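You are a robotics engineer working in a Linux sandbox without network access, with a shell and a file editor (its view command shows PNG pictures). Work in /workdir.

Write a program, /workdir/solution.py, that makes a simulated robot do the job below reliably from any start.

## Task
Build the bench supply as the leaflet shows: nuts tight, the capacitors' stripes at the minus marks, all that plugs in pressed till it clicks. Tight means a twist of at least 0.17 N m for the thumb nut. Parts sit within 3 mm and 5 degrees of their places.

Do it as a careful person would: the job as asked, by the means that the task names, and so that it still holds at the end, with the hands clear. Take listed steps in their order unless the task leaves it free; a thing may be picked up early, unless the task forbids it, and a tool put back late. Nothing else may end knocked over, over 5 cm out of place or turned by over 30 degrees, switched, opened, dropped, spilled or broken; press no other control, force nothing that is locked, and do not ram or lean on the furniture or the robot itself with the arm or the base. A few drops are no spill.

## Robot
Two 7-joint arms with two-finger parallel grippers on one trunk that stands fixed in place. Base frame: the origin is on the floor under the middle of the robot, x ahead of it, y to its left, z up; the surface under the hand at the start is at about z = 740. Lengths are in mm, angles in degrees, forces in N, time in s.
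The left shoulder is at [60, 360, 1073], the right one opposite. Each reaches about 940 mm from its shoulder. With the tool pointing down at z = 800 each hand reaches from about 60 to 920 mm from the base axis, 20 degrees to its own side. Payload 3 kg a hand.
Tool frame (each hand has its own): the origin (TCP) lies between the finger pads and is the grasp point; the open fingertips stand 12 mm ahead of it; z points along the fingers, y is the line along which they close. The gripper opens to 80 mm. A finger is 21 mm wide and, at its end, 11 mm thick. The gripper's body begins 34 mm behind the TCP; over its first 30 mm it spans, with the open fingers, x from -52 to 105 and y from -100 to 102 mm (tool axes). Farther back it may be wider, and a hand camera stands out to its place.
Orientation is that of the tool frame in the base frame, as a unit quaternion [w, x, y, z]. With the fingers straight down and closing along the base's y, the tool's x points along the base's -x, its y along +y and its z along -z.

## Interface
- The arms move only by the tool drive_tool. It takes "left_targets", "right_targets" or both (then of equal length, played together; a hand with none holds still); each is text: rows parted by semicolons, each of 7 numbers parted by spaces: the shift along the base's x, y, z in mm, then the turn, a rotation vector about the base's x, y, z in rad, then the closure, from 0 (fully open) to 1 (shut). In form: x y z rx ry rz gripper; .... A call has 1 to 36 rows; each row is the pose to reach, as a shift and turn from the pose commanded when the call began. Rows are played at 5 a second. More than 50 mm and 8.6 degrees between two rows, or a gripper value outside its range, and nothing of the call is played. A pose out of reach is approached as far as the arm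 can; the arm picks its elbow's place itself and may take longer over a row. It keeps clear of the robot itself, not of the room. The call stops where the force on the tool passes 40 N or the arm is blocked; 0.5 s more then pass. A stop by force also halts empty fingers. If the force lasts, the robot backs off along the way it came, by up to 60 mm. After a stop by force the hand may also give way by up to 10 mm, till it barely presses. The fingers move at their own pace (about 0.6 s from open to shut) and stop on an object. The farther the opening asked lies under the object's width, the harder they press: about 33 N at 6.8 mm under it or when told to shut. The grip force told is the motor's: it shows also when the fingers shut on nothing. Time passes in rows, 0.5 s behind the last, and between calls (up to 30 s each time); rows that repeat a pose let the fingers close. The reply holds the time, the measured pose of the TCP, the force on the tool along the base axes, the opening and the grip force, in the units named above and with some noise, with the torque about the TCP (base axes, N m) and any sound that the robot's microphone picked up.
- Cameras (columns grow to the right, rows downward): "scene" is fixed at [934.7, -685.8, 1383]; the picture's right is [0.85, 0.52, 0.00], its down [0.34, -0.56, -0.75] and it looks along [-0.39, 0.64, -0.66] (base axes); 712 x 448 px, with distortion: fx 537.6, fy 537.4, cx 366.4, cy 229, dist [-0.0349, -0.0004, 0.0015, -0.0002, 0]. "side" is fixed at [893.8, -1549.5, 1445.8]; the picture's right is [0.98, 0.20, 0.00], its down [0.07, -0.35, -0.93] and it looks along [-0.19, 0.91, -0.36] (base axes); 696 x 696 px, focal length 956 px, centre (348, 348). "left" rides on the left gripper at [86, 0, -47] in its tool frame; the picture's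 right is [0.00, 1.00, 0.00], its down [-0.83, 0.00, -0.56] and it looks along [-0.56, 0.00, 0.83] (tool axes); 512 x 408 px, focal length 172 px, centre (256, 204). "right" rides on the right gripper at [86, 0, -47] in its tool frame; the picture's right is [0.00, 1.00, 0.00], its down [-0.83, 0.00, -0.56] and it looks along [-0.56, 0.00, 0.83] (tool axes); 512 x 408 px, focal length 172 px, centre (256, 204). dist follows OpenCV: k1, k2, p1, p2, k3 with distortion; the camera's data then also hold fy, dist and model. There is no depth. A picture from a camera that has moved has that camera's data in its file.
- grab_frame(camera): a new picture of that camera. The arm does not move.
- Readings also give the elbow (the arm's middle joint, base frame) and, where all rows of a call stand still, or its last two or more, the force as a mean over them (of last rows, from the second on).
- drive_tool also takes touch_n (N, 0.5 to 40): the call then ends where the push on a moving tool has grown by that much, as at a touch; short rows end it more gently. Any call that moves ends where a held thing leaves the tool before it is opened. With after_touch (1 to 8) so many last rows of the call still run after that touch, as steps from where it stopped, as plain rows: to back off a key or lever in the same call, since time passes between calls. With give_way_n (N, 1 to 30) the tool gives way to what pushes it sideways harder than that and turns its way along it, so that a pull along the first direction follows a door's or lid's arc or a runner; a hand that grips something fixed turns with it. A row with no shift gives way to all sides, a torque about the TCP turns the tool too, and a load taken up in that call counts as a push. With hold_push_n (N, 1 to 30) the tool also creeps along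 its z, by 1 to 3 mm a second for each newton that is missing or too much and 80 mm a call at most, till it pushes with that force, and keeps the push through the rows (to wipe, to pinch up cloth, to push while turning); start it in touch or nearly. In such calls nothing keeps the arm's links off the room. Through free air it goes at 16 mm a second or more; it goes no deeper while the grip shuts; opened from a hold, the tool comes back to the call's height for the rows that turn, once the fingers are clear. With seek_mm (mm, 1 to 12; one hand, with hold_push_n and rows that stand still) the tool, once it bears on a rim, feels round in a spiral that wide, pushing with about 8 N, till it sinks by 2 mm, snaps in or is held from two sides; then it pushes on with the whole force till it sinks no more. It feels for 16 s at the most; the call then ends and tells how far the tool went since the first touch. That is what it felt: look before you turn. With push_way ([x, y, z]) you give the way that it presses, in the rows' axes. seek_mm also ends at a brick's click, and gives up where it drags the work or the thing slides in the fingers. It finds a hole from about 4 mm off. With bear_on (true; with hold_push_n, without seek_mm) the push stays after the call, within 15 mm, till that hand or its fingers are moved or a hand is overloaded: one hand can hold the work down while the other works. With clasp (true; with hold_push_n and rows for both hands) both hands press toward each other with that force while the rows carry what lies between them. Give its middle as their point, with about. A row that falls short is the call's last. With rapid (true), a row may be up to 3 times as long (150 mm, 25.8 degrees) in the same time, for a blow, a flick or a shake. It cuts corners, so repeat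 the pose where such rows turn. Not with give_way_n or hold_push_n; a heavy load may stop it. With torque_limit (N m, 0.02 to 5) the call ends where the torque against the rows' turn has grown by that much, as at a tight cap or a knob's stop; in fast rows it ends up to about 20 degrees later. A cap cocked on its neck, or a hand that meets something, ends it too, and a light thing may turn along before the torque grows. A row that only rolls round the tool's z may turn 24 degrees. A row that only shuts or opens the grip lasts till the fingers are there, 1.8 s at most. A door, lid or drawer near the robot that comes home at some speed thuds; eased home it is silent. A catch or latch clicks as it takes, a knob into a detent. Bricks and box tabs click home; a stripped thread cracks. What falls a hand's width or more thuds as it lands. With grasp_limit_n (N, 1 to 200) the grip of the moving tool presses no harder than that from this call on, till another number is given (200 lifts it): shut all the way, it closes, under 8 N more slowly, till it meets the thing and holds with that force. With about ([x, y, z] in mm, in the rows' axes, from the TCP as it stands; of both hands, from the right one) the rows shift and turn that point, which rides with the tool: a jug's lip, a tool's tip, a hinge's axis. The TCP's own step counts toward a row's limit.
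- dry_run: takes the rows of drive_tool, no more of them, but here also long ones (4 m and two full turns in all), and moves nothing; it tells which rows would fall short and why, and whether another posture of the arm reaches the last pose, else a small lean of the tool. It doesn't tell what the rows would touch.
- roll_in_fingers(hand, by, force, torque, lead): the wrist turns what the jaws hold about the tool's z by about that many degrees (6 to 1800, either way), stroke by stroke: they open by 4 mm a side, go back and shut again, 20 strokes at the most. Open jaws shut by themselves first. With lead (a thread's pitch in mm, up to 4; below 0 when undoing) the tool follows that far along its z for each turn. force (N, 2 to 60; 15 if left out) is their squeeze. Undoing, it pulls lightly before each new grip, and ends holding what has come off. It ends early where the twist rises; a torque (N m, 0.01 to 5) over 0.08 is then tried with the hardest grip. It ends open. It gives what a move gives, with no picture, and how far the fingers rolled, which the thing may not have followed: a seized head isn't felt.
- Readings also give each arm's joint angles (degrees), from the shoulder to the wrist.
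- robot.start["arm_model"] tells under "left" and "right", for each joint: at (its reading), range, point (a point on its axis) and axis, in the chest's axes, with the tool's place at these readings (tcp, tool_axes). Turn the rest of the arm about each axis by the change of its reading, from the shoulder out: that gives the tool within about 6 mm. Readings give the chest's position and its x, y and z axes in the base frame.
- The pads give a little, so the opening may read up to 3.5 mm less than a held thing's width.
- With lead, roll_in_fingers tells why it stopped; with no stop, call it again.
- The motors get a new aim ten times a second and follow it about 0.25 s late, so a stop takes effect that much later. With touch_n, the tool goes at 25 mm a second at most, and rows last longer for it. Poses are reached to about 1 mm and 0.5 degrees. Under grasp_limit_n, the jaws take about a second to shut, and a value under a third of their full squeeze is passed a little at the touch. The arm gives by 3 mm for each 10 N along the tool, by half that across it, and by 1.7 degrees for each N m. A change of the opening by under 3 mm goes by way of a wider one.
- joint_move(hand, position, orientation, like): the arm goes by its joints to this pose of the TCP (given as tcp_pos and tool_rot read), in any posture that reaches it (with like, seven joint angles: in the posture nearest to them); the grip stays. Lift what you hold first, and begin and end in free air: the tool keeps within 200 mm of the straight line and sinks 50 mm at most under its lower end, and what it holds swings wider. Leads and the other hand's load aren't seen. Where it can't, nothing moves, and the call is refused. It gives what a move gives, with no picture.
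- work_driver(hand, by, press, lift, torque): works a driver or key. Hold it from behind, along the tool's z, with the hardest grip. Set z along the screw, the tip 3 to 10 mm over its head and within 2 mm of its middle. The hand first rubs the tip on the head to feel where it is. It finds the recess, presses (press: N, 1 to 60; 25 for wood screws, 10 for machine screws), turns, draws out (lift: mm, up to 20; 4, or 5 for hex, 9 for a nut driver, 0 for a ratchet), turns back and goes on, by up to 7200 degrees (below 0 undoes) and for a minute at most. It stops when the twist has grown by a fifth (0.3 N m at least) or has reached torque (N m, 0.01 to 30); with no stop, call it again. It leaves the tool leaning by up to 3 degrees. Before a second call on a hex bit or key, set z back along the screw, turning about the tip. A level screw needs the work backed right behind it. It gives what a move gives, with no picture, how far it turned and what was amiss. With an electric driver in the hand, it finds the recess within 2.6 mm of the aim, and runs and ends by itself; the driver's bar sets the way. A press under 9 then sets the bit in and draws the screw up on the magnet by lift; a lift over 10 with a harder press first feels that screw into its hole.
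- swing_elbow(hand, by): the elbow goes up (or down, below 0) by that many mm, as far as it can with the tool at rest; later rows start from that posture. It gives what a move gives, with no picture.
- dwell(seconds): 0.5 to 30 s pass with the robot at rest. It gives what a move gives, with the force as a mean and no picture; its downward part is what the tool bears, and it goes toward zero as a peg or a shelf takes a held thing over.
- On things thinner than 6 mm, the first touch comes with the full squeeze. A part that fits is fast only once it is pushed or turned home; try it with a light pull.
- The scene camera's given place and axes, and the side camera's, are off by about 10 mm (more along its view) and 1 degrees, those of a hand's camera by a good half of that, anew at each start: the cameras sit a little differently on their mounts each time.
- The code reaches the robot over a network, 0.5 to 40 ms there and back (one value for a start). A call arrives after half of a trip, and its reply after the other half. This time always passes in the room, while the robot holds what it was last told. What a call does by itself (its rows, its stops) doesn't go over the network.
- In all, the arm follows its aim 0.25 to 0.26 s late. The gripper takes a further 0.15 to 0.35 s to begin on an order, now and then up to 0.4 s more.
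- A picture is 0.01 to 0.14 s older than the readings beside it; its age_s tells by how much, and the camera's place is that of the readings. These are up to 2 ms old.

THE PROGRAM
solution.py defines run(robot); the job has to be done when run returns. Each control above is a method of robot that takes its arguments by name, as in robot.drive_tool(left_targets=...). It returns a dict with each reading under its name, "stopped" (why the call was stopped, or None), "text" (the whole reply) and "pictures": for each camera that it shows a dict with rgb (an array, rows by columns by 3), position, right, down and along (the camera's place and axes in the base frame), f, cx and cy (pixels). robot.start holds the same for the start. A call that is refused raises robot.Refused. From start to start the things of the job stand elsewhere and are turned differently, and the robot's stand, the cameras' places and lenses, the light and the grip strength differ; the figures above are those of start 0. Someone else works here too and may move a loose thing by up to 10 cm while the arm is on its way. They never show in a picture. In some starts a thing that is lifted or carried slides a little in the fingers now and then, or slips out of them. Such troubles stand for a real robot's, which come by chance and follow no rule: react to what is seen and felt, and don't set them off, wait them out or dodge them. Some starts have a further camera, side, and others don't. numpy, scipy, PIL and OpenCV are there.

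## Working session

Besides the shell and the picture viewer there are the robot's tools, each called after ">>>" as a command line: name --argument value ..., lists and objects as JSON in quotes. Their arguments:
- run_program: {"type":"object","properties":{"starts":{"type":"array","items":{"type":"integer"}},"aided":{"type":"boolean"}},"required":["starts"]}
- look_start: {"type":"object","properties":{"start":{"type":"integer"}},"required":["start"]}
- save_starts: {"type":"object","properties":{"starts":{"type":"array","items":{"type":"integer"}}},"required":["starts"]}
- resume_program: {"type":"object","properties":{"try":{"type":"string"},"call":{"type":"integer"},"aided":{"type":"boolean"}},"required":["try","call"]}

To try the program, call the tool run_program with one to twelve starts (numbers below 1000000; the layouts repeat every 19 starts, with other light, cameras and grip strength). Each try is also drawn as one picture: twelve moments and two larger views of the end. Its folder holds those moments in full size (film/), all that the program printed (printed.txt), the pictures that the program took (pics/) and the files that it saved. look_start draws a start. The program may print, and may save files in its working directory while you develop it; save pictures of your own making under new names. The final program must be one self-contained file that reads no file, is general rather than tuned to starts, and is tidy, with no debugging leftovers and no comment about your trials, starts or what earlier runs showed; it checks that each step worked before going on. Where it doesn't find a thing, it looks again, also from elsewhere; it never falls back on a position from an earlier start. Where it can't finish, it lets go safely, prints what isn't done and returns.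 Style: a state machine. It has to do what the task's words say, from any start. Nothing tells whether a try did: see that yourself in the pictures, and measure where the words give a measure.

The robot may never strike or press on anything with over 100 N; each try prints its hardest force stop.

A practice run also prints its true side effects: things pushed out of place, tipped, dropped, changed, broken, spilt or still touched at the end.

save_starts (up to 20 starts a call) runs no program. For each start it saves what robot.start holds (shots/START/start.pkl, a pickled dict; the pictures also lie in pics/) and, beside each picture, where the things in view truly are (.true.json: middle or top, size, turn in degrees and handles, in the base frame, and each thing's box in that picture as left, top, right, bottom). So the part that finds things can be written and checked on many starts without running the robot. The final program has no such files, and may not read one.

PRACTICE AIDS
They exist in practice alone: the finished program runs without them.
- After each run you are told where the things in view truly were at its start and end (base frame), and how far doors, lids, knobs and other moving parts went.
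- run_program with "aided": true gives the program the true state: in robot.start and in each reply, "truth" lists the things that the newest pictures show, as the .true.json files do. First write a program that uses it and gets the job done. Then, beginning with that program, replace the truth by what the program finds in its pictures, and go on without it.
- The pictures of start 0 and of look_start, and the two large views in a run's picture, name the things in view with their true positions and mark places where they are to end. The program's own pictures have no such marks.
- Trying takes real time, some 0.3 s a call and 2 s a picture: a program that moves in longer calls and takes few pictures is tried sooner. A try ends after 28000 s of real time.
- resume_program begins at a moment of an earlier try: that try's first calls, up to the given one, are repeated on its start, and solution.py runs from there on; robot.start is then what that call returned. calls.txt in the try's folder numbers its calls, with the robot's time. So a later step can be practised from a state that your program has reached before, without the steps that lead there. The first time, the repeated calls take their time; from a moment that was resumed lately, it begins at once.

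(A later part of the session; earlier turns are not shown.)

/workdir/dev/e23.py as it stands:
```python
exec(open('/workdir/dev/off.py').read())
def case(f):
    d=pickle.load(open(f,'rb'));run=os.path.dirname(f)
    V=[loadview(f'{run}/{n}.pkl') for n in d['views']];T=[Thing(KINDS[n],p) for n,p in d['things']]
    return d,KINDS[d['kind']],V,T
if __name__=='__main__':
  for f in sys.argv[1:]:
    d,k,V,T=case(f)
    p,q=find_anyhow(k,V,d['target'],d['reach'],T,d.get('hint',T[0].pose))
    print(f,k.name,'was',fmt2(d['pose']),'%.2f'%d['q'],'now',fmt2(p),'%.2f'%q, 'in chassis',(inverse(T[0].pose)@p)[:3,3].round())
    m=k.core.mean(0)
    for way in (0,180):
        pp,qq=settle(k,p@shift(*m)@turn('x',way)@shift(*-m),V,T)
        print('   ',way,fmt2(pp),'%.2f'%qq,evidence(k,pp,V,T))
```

```bash
cd /workdir; cat /tmp/ev.out | tail -40; ps aux | grep ev.py | head -3; wc -l src/*; cat dev/trace.py
```

```text
/workdir/src/d_view.py:43: RuntimeWarning: Mean of empty slice.
  middle = points.mean(0)
numpy/_core/_methods.py:136: RuntimeWarning: invalid value encountered in divide
  ret = um.true_divide(
   123 src/a_geom.py
   119 src/b_shapes.py
   149 src/c_parts.py
   198 src/d_view.py
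   322 src/e_find.py
   186 src/f_arm.py
   226 src/g_bench.py
   377 src/h_plan.py
   512 src/i_job.py
  2212 total
def dump_state(j,f):
    b=j.bench;pickle.dump(dict(key=j.robot.start['left_tcp_pos'],things=[(t.kind.name,t.pose,b.things.index(t.base) if t.base else None) for t in b.things],leaflet=b.leaflet,outline=b.outline,holes=[(t.kind.name,t.pose) for t in b.holes],seen={k.name:p for k,p in b.last_seen.items()},mounts={a.side:a.mount for a in j.arms},colours={a.side:a.bench_colour for a in j.arms},todo=len(j.todo),arm=j.arm.side,plugged=[b.things.index(t) for t in j.plugged],sounds=list(j.sounds)),open(f,'wb'))
def load_state(j,S):
    K={v.name:v for v in globals().values() if isinstance(v,Kind) and v is not STRIPED};T=[Thing(K[n],p) for n,p,_ in S['things']]
    for t,(_,_,i) in zip(T,S['things']): t.base=None if i is None else T[i]
    b=j.bench=Bench(T[0]);b.things=T;b.leaflet=S['leaflet'];b.outline=S['outline'];b.holes=[Thing(K[n],p) for n,p in S['holes']];b.last_seen={K[n]:p for n,p in S['seen'].items()};j.todo=j.todo[len(j.todo)-S['todo']:]
    j.plugged=[T[i] for i in S['plugged']];j.sounds+=S['sounds']
    for a in j.arms: a.mount=S['mounts'][a.side];a.bench_colour=S['colours'][a.side]
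    j.arms.sort(key=lambda a:a.side!=S['arm'])
def plan_text(j,p):
    g=p.grasp;return '%s %s %s score %.2f ease %.2f/%.2f w %.0f skew %d z %.0f lean %.0f->%.0f bank %.0f yaw %.0f->%.0f open %d/%d cost %.2f %s'%(p.thing.kind.name,p.step.fixing.name,p.arm.side,p.score,p.pick.ease,p.end.ease,g.width,g.skew,g.pose[2,3],p.pick.stance[4],p.end.stance[4],p.pick.stance[5],p.pick.stance[3],p.end.stance[3],round(p.pick.opening),round(p.end.opening),g.cost,fmt2(p.thing.pose))
def fmt2(T): return '[%.1f %.1f %.1f | yaw %.1f tilt %.1f]'%(T[0,3],T[1,3],T[2,3]-TABLE,yaw_of(T),tilt_of(T))
def _wrap_state(name):
    f=getattr(Job,name)
    def g(self,*a):
        t0=time.process_time()
        if self.robot.t>globals().get('CAP',1500) and name=='choose': log('!! CAP');return State.FINISH
        log('>>',name,self.todo[0].kind.name if self.todo else '')
        try: r=f(self,*a)
        except Exception as e: log('!! TROUBLE',name,repr(e));raise
        if name in('choose','recover') and self.plan and r in(State.PICK,State.CARRY): log('plan',plan_text(self,self.plan),'cpu %.0f'%(time.process_time()-t0))
        if name=='survey':
            log('stock',[(t.kind.name,fmt(t.pose)) for t in self.bench.things if t.base is None],'missing',[k.name for k in self.bench.missing()],'cpu %.0f'%(time.process_time()-t0),'call',self.robot.n)
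        if name=='locate' and self.located: log('judge located',self.located.kind.name,fmt2(self.located.pose))
        if name in('survey','check'): dump_state(self,'st_%03d.pkl'%self.robot.n)
        return r
    setattr(Job,name,g)
for _s in State:
    if _s is not State.DONE: _wrap_state(_s.value)
import sys
_fit=fit
def fit(kind,pose,views,others=(),freedom=None,axes=None,**k):
    p,q=_fit(kind,pose,views,others,freedom,axes,**k);who=sys._getframe(1).f_code.co_name
    if who.startswith(('check','follow')) or who=='<genexpr>' and sys._getframe(2).f_code.co_name=='check_hold':
        A=axes if axes is not None else pose;d=(carry(p,kind.middle)-carry(pose,kind.middle))@A[:3,:3];r=np.degrees(twist(pose,p))@A[:3,:3]
        log('fit',who.replace('<genexpr>','check_slid'),kind.name,d.round(1),r.round(1),'%.2f'%q)
    return p,q
_judge=judge
def judge(kind,pose,views,others):
    p,q=_judge(kind,pose,views,others);who=sys._getframe(1).f_code.co_name
    if who in('pick','check'): log('judge',who,kind.name,(inverse(pose)@p)[:3,3].round(1),'%.1f'%wrap(yaw_of(p)-yaw_of(pose)),'%.2f'%q)
    return p,q
_anyhow=find_anyhow
def find_anyhow(kind,views,target,reach,others,hint):
    t0=time.process_time();p,q=_anyhow(kind,views,target,reach,others,hint);log('judge anyhow',kind.name,[v.name[:4] for v in views],target.round(),reach,fmt2(p),carry(p,kind.middle).round(),'%.2f'%q,'cpu %.0f'%(time.process_time()-t0))
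    pickle.dump(dict(kind=kind.name,views=[v.name for v in views],target=target,reach=reach,hint=hint,things=[(t.kind.name,t.pose) for t in others],pose=p,q=q),open('any_%s.pkl'%views[0].name[:4],'wb'));return p,q
_drive=Arm.drive;_job=[None]
def _drive2(self,*a,**k):
    r=_drive(self,*a,**k);j=_job[0]
    if j and self.held is not None and j.plan and ('touch_n' in k or 'hold_push_n' in k):
        S=j.bench.seat(j.plan.step);e=self.pose@self.held;log('      err',((e-S)[:3,3]@turn('z',yaw_of(j.bench.chassis.pose))[:3,:3]).round(1),(np.degrees(twist(S,e))@S[:3,:3]).round(1))
    return r
Arm.drive=_drive2
def make_job(robot):
    j=_job[0]=Job(Spy(robot))
    near=[S for S in globals().get('STATES',[]) if np.linalg.norm(np.array(S['key'])-robot.start['left_tcp_pos'])<2 or robot.start['time']>1]
    if near:
        load_state(j,near[0]);j.survey=lambda:State.CHOOSE
        if robot.start['time']<1:
            j.arms[1].swing(j.arms[1].home,HOME_POSTURE);j.unwind()
    return j
_hp=Bench.hiding_places
Bench.hiding_places=lambda s,k:_hp(s,k)[:globals().get('PLACES',6)]
def run(robot):
    j=make_job(robot);j.run();log('END',len(j.todo),j.sounds)
```

```bash
cd /workdir; cat src/i_job.py
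```

```text
# ---------------------------------------------------------------- the job

# Where each hand's camera looks from, in the chassis's frame: x, y, z, yaw from that frame's y, and lean.
VIEWPOINTS = {
    "right": ((190, 60, 190, -90, 0), (200, 90, 200, -50, 10), (230, -80, 250, 0, 0), (250, -210, 170, 0, 0),
              (170, -70, 210, 0, 25), (50, 20, 220, 0, -15), (100, -40, 190, 60, 0), (200, 130, 200, 140, -15),
              (310, 100, 210, 140, -25)),
    "left": ((-230, -120, 250, 0, 0), (-255, -130, 170, 0, 0), (-145, -72, 190, 0, 25), (-5, -60, 190, 0, 0),
             (-60, 90, 220, 0, -20), (-195, 50, 170, 0, 0), (-275, 30, 190, -60, 0), (-145, 10, 190, -90, 0),
             (-145, 110, 190, -130, 0))}
MOST_SETBACKS = 20
TIGHT = 0.25
# How far above its seat a part may still be when it has gone in.
SEATED = {Fixing.RACK: 1.5, Fixing.STACK: 1.5, Fixing.SCREW: 8, Fixing.CLIP: 6, Fixing.PLUG: -math.inf}


class State(Enum):
    SURVEY = "survey"
    CHOOSE = "choose"
    LOCATE = "locate"
    DRAG = "drag"
    PICK = "pick"
    CARRY = "carry"
    INSERT = "insert"
    FASTEN = "fasten"
    RELEASE = "release"
    PRESS = "press"
    CHECK = "check"
    MEND = "mend"
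    RECOVER = "recover"
    LET_GO = "let_go"
    FINISH = "finish"
    DONE = "done"


class Job:
    """The state machine. Each state is a method that returns the next state or raises Trouble."""

    def __init__(self, robot):
        self.robot, self.sounds = robot, []
        self.arms = [Arm(robot, side, self.sounds) for side in ("right", "left")]
        self.todo, self.blocked, self.plugged, self.setbacks = leaflet_steps(), [], [], 0
        self.bench = self.plan = self.located = None

    @property
    def arm(self):
        """The arm in use; the other one waits at its home."""
        return self.arms[0]

    def run(self):
        state = State.SURVEY
        while state is not State.DONE:
            try:
                state = getattr(self, state.value)()
            except (Trouble, self.robot.Refused) as trouble:
                print(f"{state.value}: {trouble}")
                if isinstance(trouble, Slip):
                    self.part_is_loose()
                self.setbacks += 1
                state = {State.RECOVER: State.LET_GO, State.LET_GO: State.FINISH,
                         State.FINISH: State.DONE}.get(state, State.RECOVER)

    # -------- states

    def survey(self):
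        """Finds the chassis, then looks all round it with each hand, which also calibrates the cameras."""
        glimpses = [] if self.setbacks else [arm.view(self.robot.start) for arm in self.arms]
        self.arms[1].swing(self.arms[1].home, HOME_POSTURE)
        self.unwind()
        bench = Bench(Thing(CHASSIS, find_chassis(itertools.chain(glimpses, self.overviews()))))
        views, points = [], []
        for arm in self.arms:
            self.use(arm)
            own = [self.look_from(bench.chassis.pose, *viewpoint) for viewpoint in VIEWPOINTS[arm.side]]
            points.append(self.calibrate(own, bench.chassis))
            views += own
        bench.chassis.pose = fit(CHASSIS, bench.chassis.pose, views)[0]
        bench.leaflet = find_leaflet(np.vstack(points), bench.chassis.pose[:3, 3])
        bench.take_stock(views)
        self.bench = bench
        return State.CHOOSE

    def choose(self):
        """Plans the next step. A part that has tumbled, or is awkward to bring in one go, is first put aside."""
        self.plan = None
        if self.open_catches() > 0 and self.setbacks <= MOST_SETBACKS:
            return State.MEND
        if not self.todo or self.setbacks > MOST_SETBACKS:
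            return State.FINISH
        if self.bench is None:
            return State.SURVEY
        if self.bench.missing():
            return State.LOCATE
        step = self.todo[0]
        things = self.bench.loose(step.kind)
        if self.located in things:
            things = [self.located]
            if step.fixing is Fixing.STACK and self.sits(self.located.pose, step):
                return self.tick_off(self.located)
        planners = [Planner(self.bench, self.arms, thing, step) for thing in things]
        plans = self.feasible(best_first(entry for planner in planners for entry in planner.direct()))
        if not plans or plans[0].score < 0.4:
            plans += self.feasible(planners[0].roundabout())
        if not plans:
            self.blocked = []
            if self.located in things:
                return State.DRAG
            self.bench.lose(things[0])
            raise Trouble(f"there is no way to take the {step.kind.name}")
        self.plan = max(plans, key=lambda plan: plan.score)
        return State.PICK

    def locate(self):
        """Looks for a part that has been moved or has fallen, from all round each place where it may be."""
        bench = self.bench
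        kind = bench.missing()[0]
        for target in bench.hiding_places(kind):
            views = self.look_round(target, kind)
            pose, sureness = find_anyhow(kind, views, target, 90, bench.things, bench.last_pose(kind))
            middle = carry(pose, kind.middle)
            if sureness > 0.3 and (sureness < 0.65 or np.linalg.norm((middle - target)[:2]) > 35):
                views = self.look_round(middle - 10 * UP, kind)
                pose, sureness = find_anyhow(kind, views, middle, 30, bench.things, pose)
            self.located = bench.found(kind, pose, views) if sureness > SURE else None
            if self.located:
                return State.CHOOSE
        print(f"the {kind.name} is not to be found")
        return State.FINISH

    def drag(self):
        """Drags a part that the fingers cannot get round into the open, under the shut fingertips."""
        thing = self.located
        found = Planner(self.bench, self.arms, thing, None).drag()
        if found:
            arm, tool, way = found
            self.touch(arm, tool)
            strokes = round(np.linalg.norm(way) / 10)
            for stroke in range(strokes):
                arm.press(4, 3 if stroke else 12)
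                bearing = raised(arm.pose, -1.3)
                if not arm.glide(bearing, shift(*way / strokes) @ bearing, stride=3, touch_n=12):
                    break
            arm.glide(raised(arm.pose, 30), stride=10)
        self.bench.lose(thing)
        raise Trouble(f"the {thing.kind.name} could not be taken as it lay")

    def pick(self):
        """Looks at the part from close by, takes it and lifts it."""
        plan, thing = self.plan, self.plan.thing
        self.use(plan.arm)
        arm = self.arm
        arm.closure = closure_for(plan.pick.opening)
        self.travel(drawn_back(plan.approach, 45))
        if thing is not self.located:
            pose, sureness = judge(thing.kind, thing.pose, [arm.look()], self.bench.others(thing))
            if sureness < 0.3:
                raise Trouble(f"the {thing.kind.name} is no longer where it was")
            thing.pose = pose
        if not all(any(arm.glide(drawn_back(plan.approach, height), stride=stride, touch_n=5) for _ in range(2))
                   for height, stride in ((4, 8), (0, 3))):
            self.blocked.append(plan.approach)
            raise Trouble(f"something is in the way to the {thing.kind.name}")
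        arm.set_opening(0, grasp_limit_n=200)
        if not self.grips():
            raise Trouble(f"the fingers did not get the {thing.kind.name}")
        x, _, z = (inverse(arm.pose) @ thing.pose @ plan.grasp.pose)[:3, 3]
        arm.held = shift(x, 0, z) @ inverse(plan.grasp.pose)
        if not arm.glide(raised(arm.pose, 8 + thing.kind.pins * upright(thing.pose)), stride=5, touch_n=15):
            arm.held = None
            raise Trouble(f"the {thing.kind.name} did not come up")
        return State.CARRY

    def carry(self):
        """Brings the part over its seat and looks at both."""
        step = self.plan.step
        self.travel(raised(self.goal(), step.entry + (12 if step.detour else 20)))
        view = self.arm.look()
        self.check_hold(view)
        if not step.detour:
            seat = self.bench.seat(step)
            self.check_base(view)
            if distance(seat, self.bench.seat(step)) > 6:
                self.setbacks += 1
                return State.CARRY if self.setbacks < MOST_SETBACKS else State.LET_GO
        return State.INSERT

    def insert(self):
        """Lowers the part into its seat. Where it lands on a rim it is set down anew, then felt in."""
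        arm, step, snaps = self.arm, self.plan.step, self.sounds.count("snap")
        floor = {Fixing.CLIP: 3.5, Fixing.REST: -9}.get(step.fixing, -4)

        def seated():
            return self.sounds.count("snap") > snaps or self.height() < SEATED[step.fixing]

        def short_of(depth):
            return not seated() and self.height() > step.entry - depth

        for attempt in range(3):
            for height, stride in ((8, 6), (4, 2), (1.5, 2))[attempt > 0:]:
                arm.glide(raised(self.goal(), step.entry + height), stride=stride, touch_n=4 + 11 * (attempt > 0))
            arm.glide(raised(self.goal(), floor), stride=2, touch_n=4)
            if step.fixing is Fixing.REST:
                return State.RELEASE
            if self.height() > step.entry + 8:
                break
            for force in (8, 13, 19):
                if force == 13 and attempt > 0 and short_of(4):
                    arm.seek()
                if seated() or force > 8 and short_of(1.5):
                    break
                arm.press(force, self.height() - floor + (force / 2 if floor < 0 else 0))
            deep = step.fixing is not Fixing.PLUG and self.height() < min(step.entry - 4, SEATED[step.fixing] + 6)
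            if self.grips() and (seated() or deep):
                if step.base is BOARD:
                    arm.press(16, 12)  # A socket may click before the part is fully home.
                return State.FASTEN if step.fixing is Fixing.SCREW else State.RELEASE
        raise Trouble(f"the {step.kind.name} did not go in")

    def fasten(self):
        """Spins the nut down with a light grip, stroke by stroke, then tightens it with a hard one."""
        arm, seat = self.arm, self.bench.seat(self.plan.step)
        height, snug = np.clip(self.height(), 0, 7), False
        seat[:2, 3] = (arm.pose @ arm.held)[:2, 3]
        self.plan.thing.pose, arm.held = seat, None
        for _ in range(20):
            start = shift(*seat[:3, 3] + (height + 23) * UP) @ pointing_down(0)
            start = start @ turn("z", -arm.easy_yaw(start) - 140)
            arm.set_opening(33)
            if not arm.drive(arm.line(arm.pose, start, turning=22), rapid=True):
                raise Trouble("the hand cannot turn round the nut")
            arm.set_opening(0, grasp_limit_n=200 if snug else 12)
            if not self.grips():
                raise Trouble("the nut is not on its stud")
            angles = np.arange(2, 61, 2) if snug else np.arange(22, 287, 22)
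            arm.drive([arm.pose @ shift(z=a / 360) @ turn("z", a) for a in angles], torque_limit=TIGHT if snug else 0.1)
            resisted = "torque grew" in arm.text
            if snug and resisted:
                return State.RELEASE
            height, snug = max(height - angles[-1] / 360, 0), resisted
        raise Trouble("the nut does not get tight")

    def release(self):
        """Lets go and draws the hand up."""
        arm, plan, step = self.arm, self.plan, self.plan.step
        plan.thing.pose = arm.pose @ arm.held if step.fixing is Fixing.REST else self.bench.seat(step)
        self.open_and_rise(plan.end.opening)
        if step.detour:
            self.setbacks += 1
            self.bench.lose(plan.thing)
            return State.CHOOSE
        return State.PRESS if step.clicks else State.CHECK

    def press(self):
        """Pushes the part home, if it has not been heard to click yet."""
        self.push_home(self.plan.thing, lambda: self.open_catches() < 0)
        return State.CHECK

    def check(self):
        """Looks whether the part sits where it should, unless a click or a tight thread has told so."""
        step, thing = self.plan.step, self.plan.thing
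        if step.clicks and "snap" not in self.sounds:
            raise Trouble(f"the {thing.kind.name} has not clicked")
        if (step.fixing is Fixing.STACK or "pop" in self.sounds) and not self.seen_in_place(thing, step):
            raise Trouble(f"the {thing.kind.name} is not seen in its place")
        return self.tick_off(thing)

    def mend(self):
        """A catch has let go: pushes on what is plugged in, the latest first. What has come out is built in anew."""
        for step, thing in self.plugged[::-1]:
            if all(rider.base is not thing for rider in self.bench.things) and not self.seen_in_place(thing, step):
                self.plugged.remove((step, thing))
                self.todo.insert(0, step)
                self.bench.lose(thing)
                break
            if self.push_home(thing, lambda: self.open_catches() <= 0):
                break
        else:
            print("not done: a catch has let go and has not clicked again")
        self.sounds.clear()
        return State.CHOOSE

    def recover(self):
        """After trouble, a part in the hand is tried once more and then put aside; any other is looked for anew."""
        arm, plan = self.arm, self.plan
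        if plan is None:
            return State.CHOOSE
        if arm.held is None or not self.grips():
            return State.LET_GO
        plan.failures += 1
        if plan.failures > 1:
            aside = not plan.step.detour and Planner(self.bench, self.arms, plan.thing, plan.step).put_down(arm, plan.grasp)
            if not aside:
                return State.LET_GO
            self.plan, self.located = aside, plan.thing
        arm.glide(raised(arm.pose, 8), stride=3, touch_n=15)
        return State.CARRY

    def let_go(self):
        """Sets down what may be in the hand, and notes the part as one to look for."""
        arm = self.arm
        if arm.held is not None and self.grips():
            arm.glide(raised(arm.pose, TABLE + 10 - arm.pose[2, 3]), stride=3, touch_n=4)
        self.part_is_loose()
        self.bench.lose(self.plan.thing)
        self.open_and_rise(self.plan.pick.opening)
        return State.CHOOSE

    def finish(self):
        """Tells what is not done, and takes the hand away."""
        for step in self.todo:
            print(f"not done: step {step.number}, the {step.kind.name}")
        self.park()
        return State.DONE

    # -------- keeping track

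    def tick_off(self, thing):
        step = self.todo.pop(0)
        thing.base = self.bench.all(step.base)[0]
        self.plugged += [(step, thing)] * step.clicks
        self.located, self.blocked, self.setbacks = None, [], 0
        self.sounds[:] = ["pop"] * (self.open_catches() + step.clicks)
        return State.CHOOSE

    def part_is_loose(self):
        if self.arm.held is not None:
            self.plan.thing.pose, self.arm.held = self.arm.pose @ self.arm.held, None

    def sits(self, pose, step):
        """Whether a part at this pose is in the seat of the step."""
        seat = self.bench.seat(step)
        askew = 0 if step.any_turn else wrap(yaw_of(pose) - yaw_of(seat), step.kind.period or 360)
        return distance(pose, seat) < 2.8 and tilt_of(pose) < 3 and abs(askew) < 4.5

    def goal(self):
        """The tool's pose at which the part in hand sits in its seat."""
        return self.bench.seat(self.plan.step) @ inverse(self.arm.held)

    def height(self):
        """How far the part in hand is above its seat."""
        return self.arm.pose[2, 3] - self.goal()[2, 3]

    def open_catches(self):
        """How many more catches have been heard to let go than to take, since the last step was done."""
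        return self.sounds.count("pop") - self.sounds.count("snap")

    def grips(self):
        return self.arm.closure == 1 and -4 < self.arm.opening - self.plan.grasp.width < 3

    # -------- moving

    def use(self, arm):
        """Only one arm is over the bench at a time."""
        if arm is not self.arm:
            self.park()
            self.arms = self.arms[::-1]
            arm.swing(arm.ready, READY_POSTURE)

    def park(self):
        self.travel(self.arm.ready)
        self.arm.swing(self.arm.home, HOME_POSTURE)

    def unwind(self):
        """Takes the hand high over the bench, and the joints to the middle of their ranges."""
        self.travel(self.arm.ready)
        self.arm.swing(self.arm.ready, READY_POSTURE)

    def travel(self, goal):
        arm = self.arm
        load = () if arm.held is None else (self.plan.thing, arm.held)
        rows = self.bench.route(arm, goal, *load) if self.bench else arm.line(arm.pose, goal)
        if not arm.drive(rows + rows[-1:]):
            raise Trouble("the arm was stopped on its way")

    def touch(self, arm, tool):
        """Brings the shut fingertips to just above this pose."""
        self.use(arm)
        arm.closure = 1.0
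        self.travel(raised(tool, 20))
        arm.glide(raised(tool, 6), stride=5, touch_n=4)

    def push_home(self, thing, latched):
        """Pushes on the thing, harder and harder, till latched says that it is enough; tells whether it does."""
        found = not latched() and Planner(self.bench, self.arms, thing, None).push()
        if found:
            arm, tool = found
            self.touch(arm, tool)
            for force in (4, 9, 15):
                if not latched():
                    arm.press(force, arm.pose[2, 3] - tool[2, 3] + 2 + force / 2)
            arm.glide(raised(arm.pose, 30), stride=10)
        return latched()

    def open_and_rise(self, opening):
        arm = self.arm
        arm.held = None
        arm.set_opening(opening)
        arm.glide(drawn_back(arm.pose, 10), stride=5)
        arm.glide(drawn_back(arm.pose, 30))

    def feasible(self, plans):
        """A list with the first of the plans that the arm can really follow, or an empty one."""
        tried = []
        for plan in plans:
            end = self.bench.seat(plan.step) @ plan.grasp.pose
            if (any(distance(plan.approach, pose) < 6 and angle(plan.approach, pose) < 12 for pose in self.blocked)
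                    or any(angle(plan.approach, a) < 5 and angle(end, b) < 60 for a, b in tried)):
                continue
            tried.append((plan.approach, end))
            over, above = raised(plan.approach, 70), raised(end, 70)
            way = [over, plan.approach, over, above, end]
            self.use(plan.arm)
            if distance(self.arm.pose, self.arm.ready) > 20 and not self.arm.reaches(way):
                self.unwind()
            if self.arm.reaches(way):
                return [plan]
            if len(tried) > 25:
                break
        return []

    # -------- looking

    def look_from(self, frame, x, y, z, yaw, lean):
        """A picture with the camera at this place in the frame, facing yaw from the frame's y."""
        self.arm.glide(frame @ shift(x, y, z) @ pointing_down(90 + yaw, lean) @ shift(*-CAMERA))
        return self.arm.look()

    def overviews(self):
        """Pictures from high above the bench, one after the other."""
        for y, yaw in itertools.product((0, -200, 200), (-45, -90)):
            yield self.look_from(shift(z=TABLE), 450, y, 330, yaw, 0)

    def look_round(self, target, kind):
        """Up to four pictures of the target from all round, high enough to clear a part of this kind."""
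        choices = [(arm, viewpoints(self.bench, arm, target, 42 + 1.5 * min(kind.span, 35))) for arm in self.arms]
        arm, tools = max(choices, key=lambda choice: min(len(choice[1]), 13))
        self.use(arm)
        tools = [tools[i] for i in sorted({int(share * len(tools)) for share in (0.1, 0.37, 0.63, 0.9)}) if tools]
        if tools and arm.stance(arm.pose)[3] > np.mean([arm.stance(tool)[3] for tool in tools]):
            tools.reverse()
        arm.closure, views = 0.0, []
        for tool in tools:
            arm.drive(self.bench.route(arm, tool) + [tool])
            views.append(arm.look())
        return views or [arm.look()]

    def seen_in_place(self, thing, step):
        """Whether the part shows in its seat: from where the hand is or, failing that, from all round."""
        def shows(views, least):
            pose, sureness = judge(thing.kind, thing.pose, views, self.bench.others(thing))
            return sureness > least and self.sits(pose, step)

        return (shows([self.arm.look()], 0.55)
                or shows(self.look_round(carry(thing.pose, thing.kind.middle), thing.kind), 0.4))

    def calibrate(self, views, chassis):
        """Learns the mount and the colour cast of the camera in use; returns the points found on the way."""
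        arm = self.arm
        for view in views:
            view.remount(np.eye(4))
            view.bench_colour = np.zeros(3)
        mount, points = calibrate(views)
        for view in views:
            view.remount(mount)
        chassis.pose, share = best_chassis(Area(views, chassis.pose, (190, 140), 2.6))
        if share < 0.5:
            raise Trouble("the chassis is not seen well")
        arm.mount = mount @ refine_mount(views, chassis)
        for view in views:
            view.remount(arm.mount)
        around = np.vstack([rectangle((300 + gap, 190 + gap), 0)[:, :3] for gap in (0, 20, 40)])
        arm.bench_colour = np.median(colour_of(carry(chassis.pose, around), views, [chassis])[0], axis=0)
        for view in views:
            view.bench_colour = arm.bench_colour
        return points

    def check_hold(self, view):
        """Sees whether the part has slid or turned in the fingers."""
        arm, plan, thing = self.arm, self.plan, self.plan.thing
        if not self.grips():
            raise Slip(f"the {thing.kind.name} is no longer in the fingers")
        others, believed = self.bench.others(thing), arm.pose @ arm.held
        down = arm.pose[:3, :3] @ -plan.approach[2, :3]
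        sight = carry(believed, thing.kind.middle) - view.eye
        end_on = sight @ down > 0.93 * np.linalg.norm(sight)
        slid = [shift(*slide * down) @ believed for slide in ((0,) if end_on else (0, 3, 6))]
        pose, share = max((fit(thing.kind, pose, [view], others, (0.3, 0.3, 2, 0, 0, 0), reaches=(3, 2, 1.5))
                           for pose in slid), key=lambda entry: entry[1])
        slide = (pose - believed)[:3, 3] @ down
        pose = shift(*slide * down) @ believed if abs(slide) > 1.5 else believed
        turned, better = fit(thing.kind, pose, [view], others, (2, 0.3, 2, 0, 4, 2), arm.pose, reaches=(4, 3, 2, 1.5))
        thing.pose = turned if better > share + (0 if plan.grasp.tumbled else 0.2) else pose
        arm.held = inverse(arm.pose) @ thing.pose
        if max(share, better) < 0.39 and not plan.step.detour:
            plan.failures += 1
            raise Trouble(f"the {thing.kind.name} has turned in the fingers")

    def check_base(self, view):
        """Sees where the chassis stands now, and the board or panel on it if the part is to go there."""
        bench, arm = self.bench, self.arm
        if not bench.follow_chassis(view):
            arm.glide(raised(arm.pose, 70), stride=20)
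            bench.follow_chassis(arm.look())
        base = bench.all(self.plan.step.base)[0]
        if base is not bench.chassis:
            bench.move(base, fit(base.kind, base.pose, [view], bench.others(base), (1, 1, 0, 0, 0, 0.6))[0])


def run(robot):
    Job(robot).run()
```

```bash
cd /workdir; cat src/h_plan.py
```

```text
# ---------------------------------------------------------------- the leaflet's steps

class Fixing(Enum):
    REST = "stands loose on the bench"
    RACK = "stands in its rack"
    STACK = "slides into its place"
    SCREW = "is screwed down a stud"
    PLUG = "is pressed in till it clicks"
    CLIP = "is let go just short of its seat and pushed home"


@dataclass(eq=False)
class Step:
    """A part's seat on its base, how far above the seat it begins to enter, and what holds it there."""
    number: int
    kind: Kind
    base: Kind
    seat: np.ndarray
    entry: float
    fixing: Fixing

    @property
    def any_turn(self):
        return self.kind.period == 0 and self.kind is not CAPACITOR

    @property
    def thread(self):
        """How far above its seat the part stops when it is set down."""
        return 6.0 if self.fixing is Fixing.SCREW else 0.0

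    @property
    def clicks(self):
        return self.fixing in (Fixing.PLUG, Fixing.CLIP)

    @property
    def detour(self):
        return self.fixing in (Fixing.REST, Fixing.RACK)


def leaflet_steps():
    return [
        *[Step(2, SPACER, CHASSIS, shift(*at, 9), 33, Fixing.STACK) for at in SHORT_STUDS],
        Step(2, RING, CHASSIS, shift(*TALL_STUD, 10), 59, Fixing.STACK),
        Step(3, BOARD, CHASSIS, shift(-37, -43, 23), 19, Fixing.STACK),
        Step(3, DISC, CHASSIS, shift(*TALL_STUD, 40), 29, Fixing.STACK),
        *[Step(4, NUT, CHASSIS, shift(*at, 25), 17, Fixing.SCREW) for at in SHORT_STUDS],
        Step(4, NUT, CHASSIS, shift(*TALL_STUD, 52), 17, Fixing.SCREW),
        *[Step(5, CAPACITOR, BOARD, shift(x, 0, 10), 7, Fixing.PLUG) for x in SOCKETS[1:3]],
        Step(6, RELAY, BOARD, shift(SOCKETS[3], 0, 10), 7, Fixing.PLUG),
        Step(6, RECTIFIER, BOARD, shift(SOCKETS[0], 0, 10), 7, Fixing.PLUG),
        Step(7, FUSE, CHASSIS, shift(*FUSE_HOLDER, 43), 27, Fixing.PLUG),
        Step(7, SINK, CHASSIS, shift(*SINK_SEAT, 17), 7, Fixing.PLUG),
        Step(7, FAN, CHASSIS, shift(*FAN_SLOT, 9), 13, Fixing.STACK),
        Step(8, PANEL, CHASSIS, shift(101, 0, 9), 8, Fixing.PLUG),
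        Step(9, METER, PANEL, shift(*WINDOW, 27), 16, Fixing.CLIP),
        Step(10, RED_KNOB, PANEL, shift(*SHAFTS[0], 46), 11, Fixing.CLIP),
        Step(10, BLUE_KNOB, PANEL, shift(*SHAFTS[1], 46), 11, Fixing.CLIP),
    ]


# ---------------------------------------------------------------- taking hold

@dataclass
class Grasp:
    """The tool's pose on a part that it holds, the part's width there, and what speaks against it.

    With a skew the hand comes at that angle to the part, which turns as the fingers shut.
    """
    pose: np.ndarray
    width: float
    cost: float
    skew: float = 0.0
    tumbled: bool = False

    @property
    def approach(self):
        return placed(*self.pose[:3, 3], self.skew) @ shift(*-self.pose[:3, 3]) @ self.pose

    @property
    def span(self):
        return self.width + 41 * abs(math.sin(math.radians(self.skew)))


ROUND, ACROSS, ALONG = range(0, 360, 10), (0, 180), (90, -90)
STEEP, FLAT = (0, -10, 10, -17, 17, -24, 24, -31, -38, -45), (-38, -43, -48, -54)


def from_above(tip, width, yaws=ROUND, at=(0, 0), leans=STEEP, cost=0.0, skew=0.0):
    """Grasps of a standing part, with the fingertips reaching down to the height tip."""
    return [Grasp(shift(*at, tip + tip_depth(lean)) @ pointing_down(yaw, lean), width, cost + 0.006 * abs(lean), skew)
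            for lean in leans for yaw in yaws]


KNOB_GRASPS = from_above(3, 20.2) + from_above(8, 20.2, cost=0.1) + [
    replace(grasp, pose=grasp.pose @ shift(z=-5)) for grasp in from_above(3, 20.2, range(0, 360, 5), leans=FLAT, cost=0.12)]
GRASPS = {
    SPACER: from_above(3, 14) + from_above(7, 14, cost=0.15),
    RING: from_above(19.5, 58.4, leans=(0,)),
    DISC: from_above(3.8, 17.4),
    BOARD: from_above(3.5, 20, ALONG, (-78, -25), (0, 10, -10)),
    NUT: from_above(4.5, 24) + from_above(9.5, 24, cost=0.2),
    CAPACITOR: from_above(15, 21.8) + from_above(24, 21.8, cost=0.1),
    RELAY: from_above(5, 25.6, ACROSS),
    RECTIFIER: from_above(3, 21.4, ACROSS),
    SINK: from_above(24, 49.8, ACROSS),
    FUSE: from_above(2.5, 16.4),
    FAN: from_above(24, 12, ALONG) + from_above(24, 41, ACROSS) + from_above(29, 41, ACROSS, leans=FLAT, cost=0.05)
    + [grasp for yaw in ALONG for skew in (0, -12, 12, -24, 24)
       for grasp in from_above(27, 12, (yaw,), (0, yaw / 10), FLAT, 0.1, skew)],
    PANEL: from_above(36, 56.4, ALONG, (0, -10)) + from_above(46.5, 44, ACROSS, (0, -28.2), cost=0.05)
    + from_above(34, 19, ACROSS, (0, 60.6), cost=0.5),
    METER: [grasp for tip, cost in ((18.5, 0), (22, 0.15)) for width, yaws in ((42.7, ALONG), (37, ACROSS))
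            for grasp in from_above(tip, width, yaws, cost=cost)],
    RED_KNOB: KNOB_GRASPS,
    BLUE_KNOB: KNOB_GRASPS,
}
PUSH_SPOTS = {PANEL: [(*SHAFTS[0], 56), (27, -28, 42.8), (-27, -28, 42.8)]}
BENCH_LEANS = (0, -15, 15, -30, 25, -39, 31, -46, 36, -53)


def hand_depth(lean):
    """How high the TCP has to stay above the bench at this lean."""
    return max(tip_depth(lean) + 1.5, 8 - carry(pointing_down(0, lean), HAND_CORNERS)[:, 2].min())


def upright_grid(xs, zs):
    return np.array([(x, 0, z) for x in xs for z in zs])


def tumbled_grasps(kind, pose):
    """Grasps across the body of a part that is not upright; turning the hand about its y then rights the part."""
    body, full_bite = kind.solids[0], min(2 + 0.25 * kind.span, 10)
    fall = math.degrees(math.atan2(pose[2, 1], pose[2, 0]))
    for yaw, length, width in body.sections(fall):
        x, y, z = (pose @ turn("z", yaw))[2, :3]
        if abs(y) > 0.37 or width > 66:
            continue
        tilt, skin = math.degrees(math.atan2(x, z)), carry(turn("z", -yaw), kind.skin)
        face = upright_grid(np.linspace(-length / 2, length / 2, 1 + int(length / 4)), np.linspace(body.low, body.high, 12))
        places = upright_grid(np.arange(-length / 2 - 20, length / 2 + 20, 1.5), np.arange(body.low - 20, body.high + 20, 1.5))

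        def spare_height(tilt, lean):
            up = turn("y", tilt)[:3, 2]
            return places @ up - (skin @ up).min() - hand_depth(lean)

        for pick_lean in BENCH_LEANS:
            lean = wrap(pick_lean - tilt)
            end_lean, axes = np.clip(lean, -46, 31), pointing_down(0, lean)[:3, :3]
            across, _, deep = np.moveaxis((face @ axes)[None] - (places @ axes)[:, None], -1, 0)
            bite = np.min([10.5 - np.abs(across), 12 - deep, deep + 8], axis=0).max(1).clip(None, full_bite)
            spare = spare_height(tilt, pick_lean), spare_height(end_lean - lean, end_lean)
            worth = bite + 0.3 * spare[1].clip(None, 0) + 0.05 * np.minimum(*spare).clip(0, 6)
            worth[(spare[0] < 0) | (bite < 3) | (places @ axes[:, 2] > (skin @ axes[:, 2]).min() + 26)] = -np.inf
            for best in {np.where(spare[0] >= least, worth, -np.inf).argmax() for least in (0, 3.5, 8)}:
                if worth[best] > 0:
                    cost = 0.003 * abs(pick_lean) + 0.5 * abs(y) + 0.5 * (1 - bite[best] / full_bite)
                    yield Grasp(turn("z", yaw) @ shift(*places[best]) @ pointing_down(0, lean), width, cost, tumbled=True)


def grasps_for(kind, pose):
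    return (GRASPS[kind] if tilt_of(pose) < 25 else []) + ([] if upright(pose) else list(tumbled_grasps(kind, pose)))


def tipped(kind, pose, axis):
    """The pose on the bench that a part tips into about this axis when it is let go; in doubt, the worse one."""
    points, angles = carry(pose, kind.skin), np.radians(np.arange(-120, 121, 3))
    middle = points.mean(0)
    ups = np.outer(np.cos(angles), UP) + np.outer(np.sin(angles), np.cross(UP, axis))
    heights, ends = ((middle - points) @ ups.T).max(0), []
    for i in (38, 42):
        while 0 < i < 80 and heights[i] > heights[i - 1:i + 2].min():
            i += heights[i - 1:i + 2].argmin() - 1
        ends.append(shift(*middle[:2], TABLE + heights[i]) @ spin(angles[i] * axis) @ shift(*-middle) @ pose)
    return levelled(kind, max(ends, key=tilt_of))


# ---------------------------------------------------------------- planning

DETOUR_COST = 0.25


@dataclass
class Hold:
    """A pose of the hand on a part: how comfortable it is, up to 1, and how wide the fingers can open."""
    stance: np.ndarray
    ease: float
    opening: float


@dataclass
class Plan:
    """One way to carry a part to the seat of a step."""
    score: float
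    step: Step
    arm: Arm
    thing: Thing
    grasp: Grasp
    pick: Hold
    end: Hold
    failures: int = 0

    @property
    def approach(self):
        return self.thing.pose @ self.grasp.approach


def best_first(entries):
    """Yields plans, the best first. An entry is a score and a plan, or the most to hope for and more entries."""
    queue, order = [], itertools.count()
    while True:
        for score, entry in entries:
            heapq.heappush(queue, (-score, next(order), entry))
        if not queue:
            return
        entries = heapq.heappop(queue)[2]
        if isinstance(entries, Plan):
            yield entries
            entries = ()


class Planner:
    """Finds ways to bring one thing to the seat of a step, or to a place from which that is easier."""

    def __init__(self, bench, arms, thing, step):
        self.bench, self.arms, self.thing, self.kind, self.step = bench, arms, thing, thing.kind, step
        self.obstacles, self.holds = bench.obstacles(thing), {}

    def hold(self, arm, tool, width):
        """The hand at this pose round something so wide; None if it is out of reach or would touch anything."""
        key = arm.side, width, tuple(tool.round(2).ravel())
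        if key not in self.holds:
            reach, options = arm.comfort(tool), []
            for play in (6, 4, 2.5) if reach > 0 else ():
                room = self.bench.room(arm, tool, width + 2 * play, self.obstacles, 10.0)
                if room > 1:
                    options.append((min(reach, (room - 1) / 7) - 0.04 * (6 - play), width + 2 * play))
                if not -3 < room < 8:
                    break
            self.holds[key] = Hold(arm.stance(tool), *max(options)) if options else None
        return self.holds[key]

    def entries(self, pose, ends):
        """Entries for best_first, from the thing at this pose. ends gives groups of steps, and their cost, for a grasp."""
        for grasp, arm in itertools.product(grasps_for(self.kind, pose), self.arms):
            cost = grasp.cost + 0.03 * (arm is not self.arms[0])
            yield 1 - cost, self.take(arm, grasp, pose, cost, ends)

    def take(self, arm, grasp, pose, cost, ends):
        pick = self.hold(arm, pose @ grasp.approach, grasp.span)
        for more, steps in ends(grasp) if pick else ():
            yield pick.ease - cost - more, self.bring(arm, grasp, pick, cost + more, steps)

    def bring(self, arm, grasp, pick, cost, steps):
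        for step in steps:
            end = self.hold(arm, raised(self.bench.seat(step), step.thread) @ grasp.pose, grasp.width)
            if end:
                effort = steps_for(pick.stance - arm.stance(arm.pose), 40) + steps_for(end.stance - pick.stance, 40)
                score = min(pick.ease, end.ease) + 0.1 * (pick.ease + end.ease - 2) - cost - 0.002 * effort
                yield score, Plan(score, step, arm, self.thing, grasp, pick, end)

    def in_seat(self, grasp):
        """The step with each turn that the part may have. Only parts with pins go in with the hand lying flat."""
        lean, step = heading_of(grasp.pose)[1], self.step
        if -60 < lean < 45 and not (grasp.tumbled and abs(lean) > 25 and not self.kind.pins):
            yaws = range(0, 360, 20) if step.any_turn else (0,)
            yield 0, (replace(step, seat=step.seat @ turn("z", yaw)) for yaw in yaws)

    def aside(self, grasp):
        """The steps that put the part into a hole of its rack, or on a free spot as upright as may be."""
        kind, own_lean = self.kind, heading_of(grasp.pose)[1]
        rise = max(tip_depth(own_lean) + 2 - grasp.pose[2, 3], 0)
        if -60 < own_lean < 45 and rise < kind.pins - 4:
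            yaws = range(0, 360, 20) if self.step.any_turn else (0, 180)
            yield 0.003 * abs(own_lean), self.detours(self.free_holes, yaws, shift(z=rise), Fixing.RACK, kind.pins - rise)
        for lean in (own_lean, *(BENCH_LEANS if grasp.tumbled and abs(own_lean) > 25 else ())):
            if -60 < lean < 40:
                pose = pointing_down(0, lean) @ inverse(grasp.pose)
                height = max(-carry(pose, kind.skin)[:, 2].min(), hand_depth(lean))
                pose = shift(*-carry(pose, kind.middle)[:2], height) @ pose
                after = raised(tipped(kind, pose, np.array([0, 1, 0])), -TABLE)
                fall = carry(pose, kind.middle)[2] - carry(after, kind.middle)[2]
                cost = 0.003 * abs(lean) + 0.03 * abs(fall) + tilt_of(after) / 60
                yield cost, self.detours(self.free_spots, range(0, 360, 30), pose, Fixing.REST, 0)

    def detours(self, places, yaws, pose, fixing, entry):
        back = inverse(self.bench.chassis.pose)
        for place, yaw in itertools.product(places, yaws):
            yield Step(self.step.number, self.kind, CHASSIS, back @ place @ turn("z", yaw) @ pose, entry, fixing)

    @cached_property
    def free_spots(self):
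        return [shift(*spot) for spot in self.bench.free_spots(self.thing)]

    @cached_property
    def free_holes(self):
        return [hole.pose for hole in self.bench.holes if hole.kind is self.kind
                and all(distance(hole.pose, thing.pose) > 8 for thing in self.bench.others(self.thing))]

    def direct(self):
        return self.entries(self.thing.pose, self.in_seat)

    def onward(self, grasp):
        yield from self.in_seat(grasp)
        if grasp.tumbled:
            yield from ((cost + DETOUR_COST, steps) for cost, steps in self.aside(grasp))

    def roundabout(self):
        """Plans that first put the thing aside, the best first, judged also by how it can go on from there."""
        found = {}
        for plan in itertools.islice(best_first(self.entries(self.thing.pose, self.aside)), 300):
            after = self.bench.seat(plan.step)
            if plan.step.fixing is Fixing.REST:
                after = tipped(self.kind, after, (after @ plan.grasp.pose)[:3, 1])
            key = round(tilt_of(after) / 30), round(plan.end.stance[3] / 60), plan.arm.side
            if key not in found and len(found) < 10:
                following = next(best_first(self.entries(after, self.onward)), None)
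                score = min(plan.score + tilt_of(after) / 60, following.score if following else -5)
                found[key] = replace(plan, score=score + 0.05 * plan.score - DETOUR_COST)
        return sorted(found.values(), key=lambda plan: -plan.score)

    def put_down(self, arm, grasp):
        """The best plan to put aside the thing that is in the hand, or None."""
        pick = Hold(arm.stance(arm.pose), 1, arm.opening)
        return next(best_first((1 - cost, self.bring(arm, grasp, pick, cost, steps))
                               for cost, steps in self.aside(grasp)), None)

    def fingertips(self, spots, way=(0, 0, 0)):
        """An arm and its pose with the shut fingertips on one of the spots, free to go this way from there; or None."""
        for spot, lean, arm in itertools.product(spots, (0, -17, -31), self.arms):
            options = []
            for tool in (shift(*spot) @ grasp.pose for grasp in from_above(0, 0, leans=(lean,))):
                first = self.hold(arm, tool, 0)
                if first and first.ease > -0.1 and self.hold(arm, shift(*way) @ tool, 0):
                    options.append((first.ease - angle(tool, arm.pose) / 360, tool))
            if options:
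                return arm, max(options, key=lambda option: option[0])[1]
        return None

    def push(self):
        """An arm and its pose for pushing the thing home, or None."""
        top = max(self.kind.solids, key=lambda solid: solid.high)
        return self.fingertips(carry(self.thing.pose, PUSH_SPOTS.get(self.kind, [(*top.at, top.high)])))

    def drag(self):
        """An arm, its pose on top of the thing and the way by which to drag that into the open; or None."""
        skin = self.thing.skin()
        walls = KDTree(self.obstacles[self.obstacles[:, 2] > skin[:, 2].min() + 4][:, :2])
        others = [other for other in self.bench.others(self.thing) if other.gap(skin).min() < 45]

        def gap(way):
            return min([other.gap(skin + way + 2 * UP).min() for other in others], default=0)

        def gain(way):
            return min(walls.query((skin + way)[:, :2])[0].min(), 25) - 0.1 * np.linalg.norm(way)

        ways = [turn("z", yaw)[:3, 0] * length for yaw in range(0, 360, 15) for length in (20, 40)]
        ways = [way for way in ways if self.bench.inside(skin.mean(0) + way) > min(self.bench.inside(skin.mean(0)), 0)
                and min(gap(share * way) for share in (0.25, 0.5, 0.75, 1)) > min(gap(0 * way), 0) - 1.5]
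        top = skin[skin[:, 2] > skin[:, 2].max() - 1.5].mean(0)
        for way in sorted(ways, key=gain, reverse=True)[:6]:
            found = self.fingertips([top + ahead * way / np.linalg.norm(way) for ahead in (0, 7)], way)
            if found:
                return *found, way
        return None


def viewpoints(bench, arm, target, height):
    """The poses from which this hand can look at the target from about this height, in the order of their yaws."""
    obstacles, tools = bench.obstacles(), []
    for yaw in range(0, 360, 20):
        options = (shift(*target + rise * UP) @ pointing_down(yaw, lean) @ shift(-30, 0, -height)
                   for rise in (0, 25, 50) for lean in (0, -20, 20, -35))
        tools += itertools.islice((tool for tool in options if arm.comfort(tool) > 0.5
                                   and bench.room(arm, tool, 80.0, obstacles, 15.0) > 14), 1)
    return sorted(tools, key=lambda tool: arm.stance(tool)[3])
```

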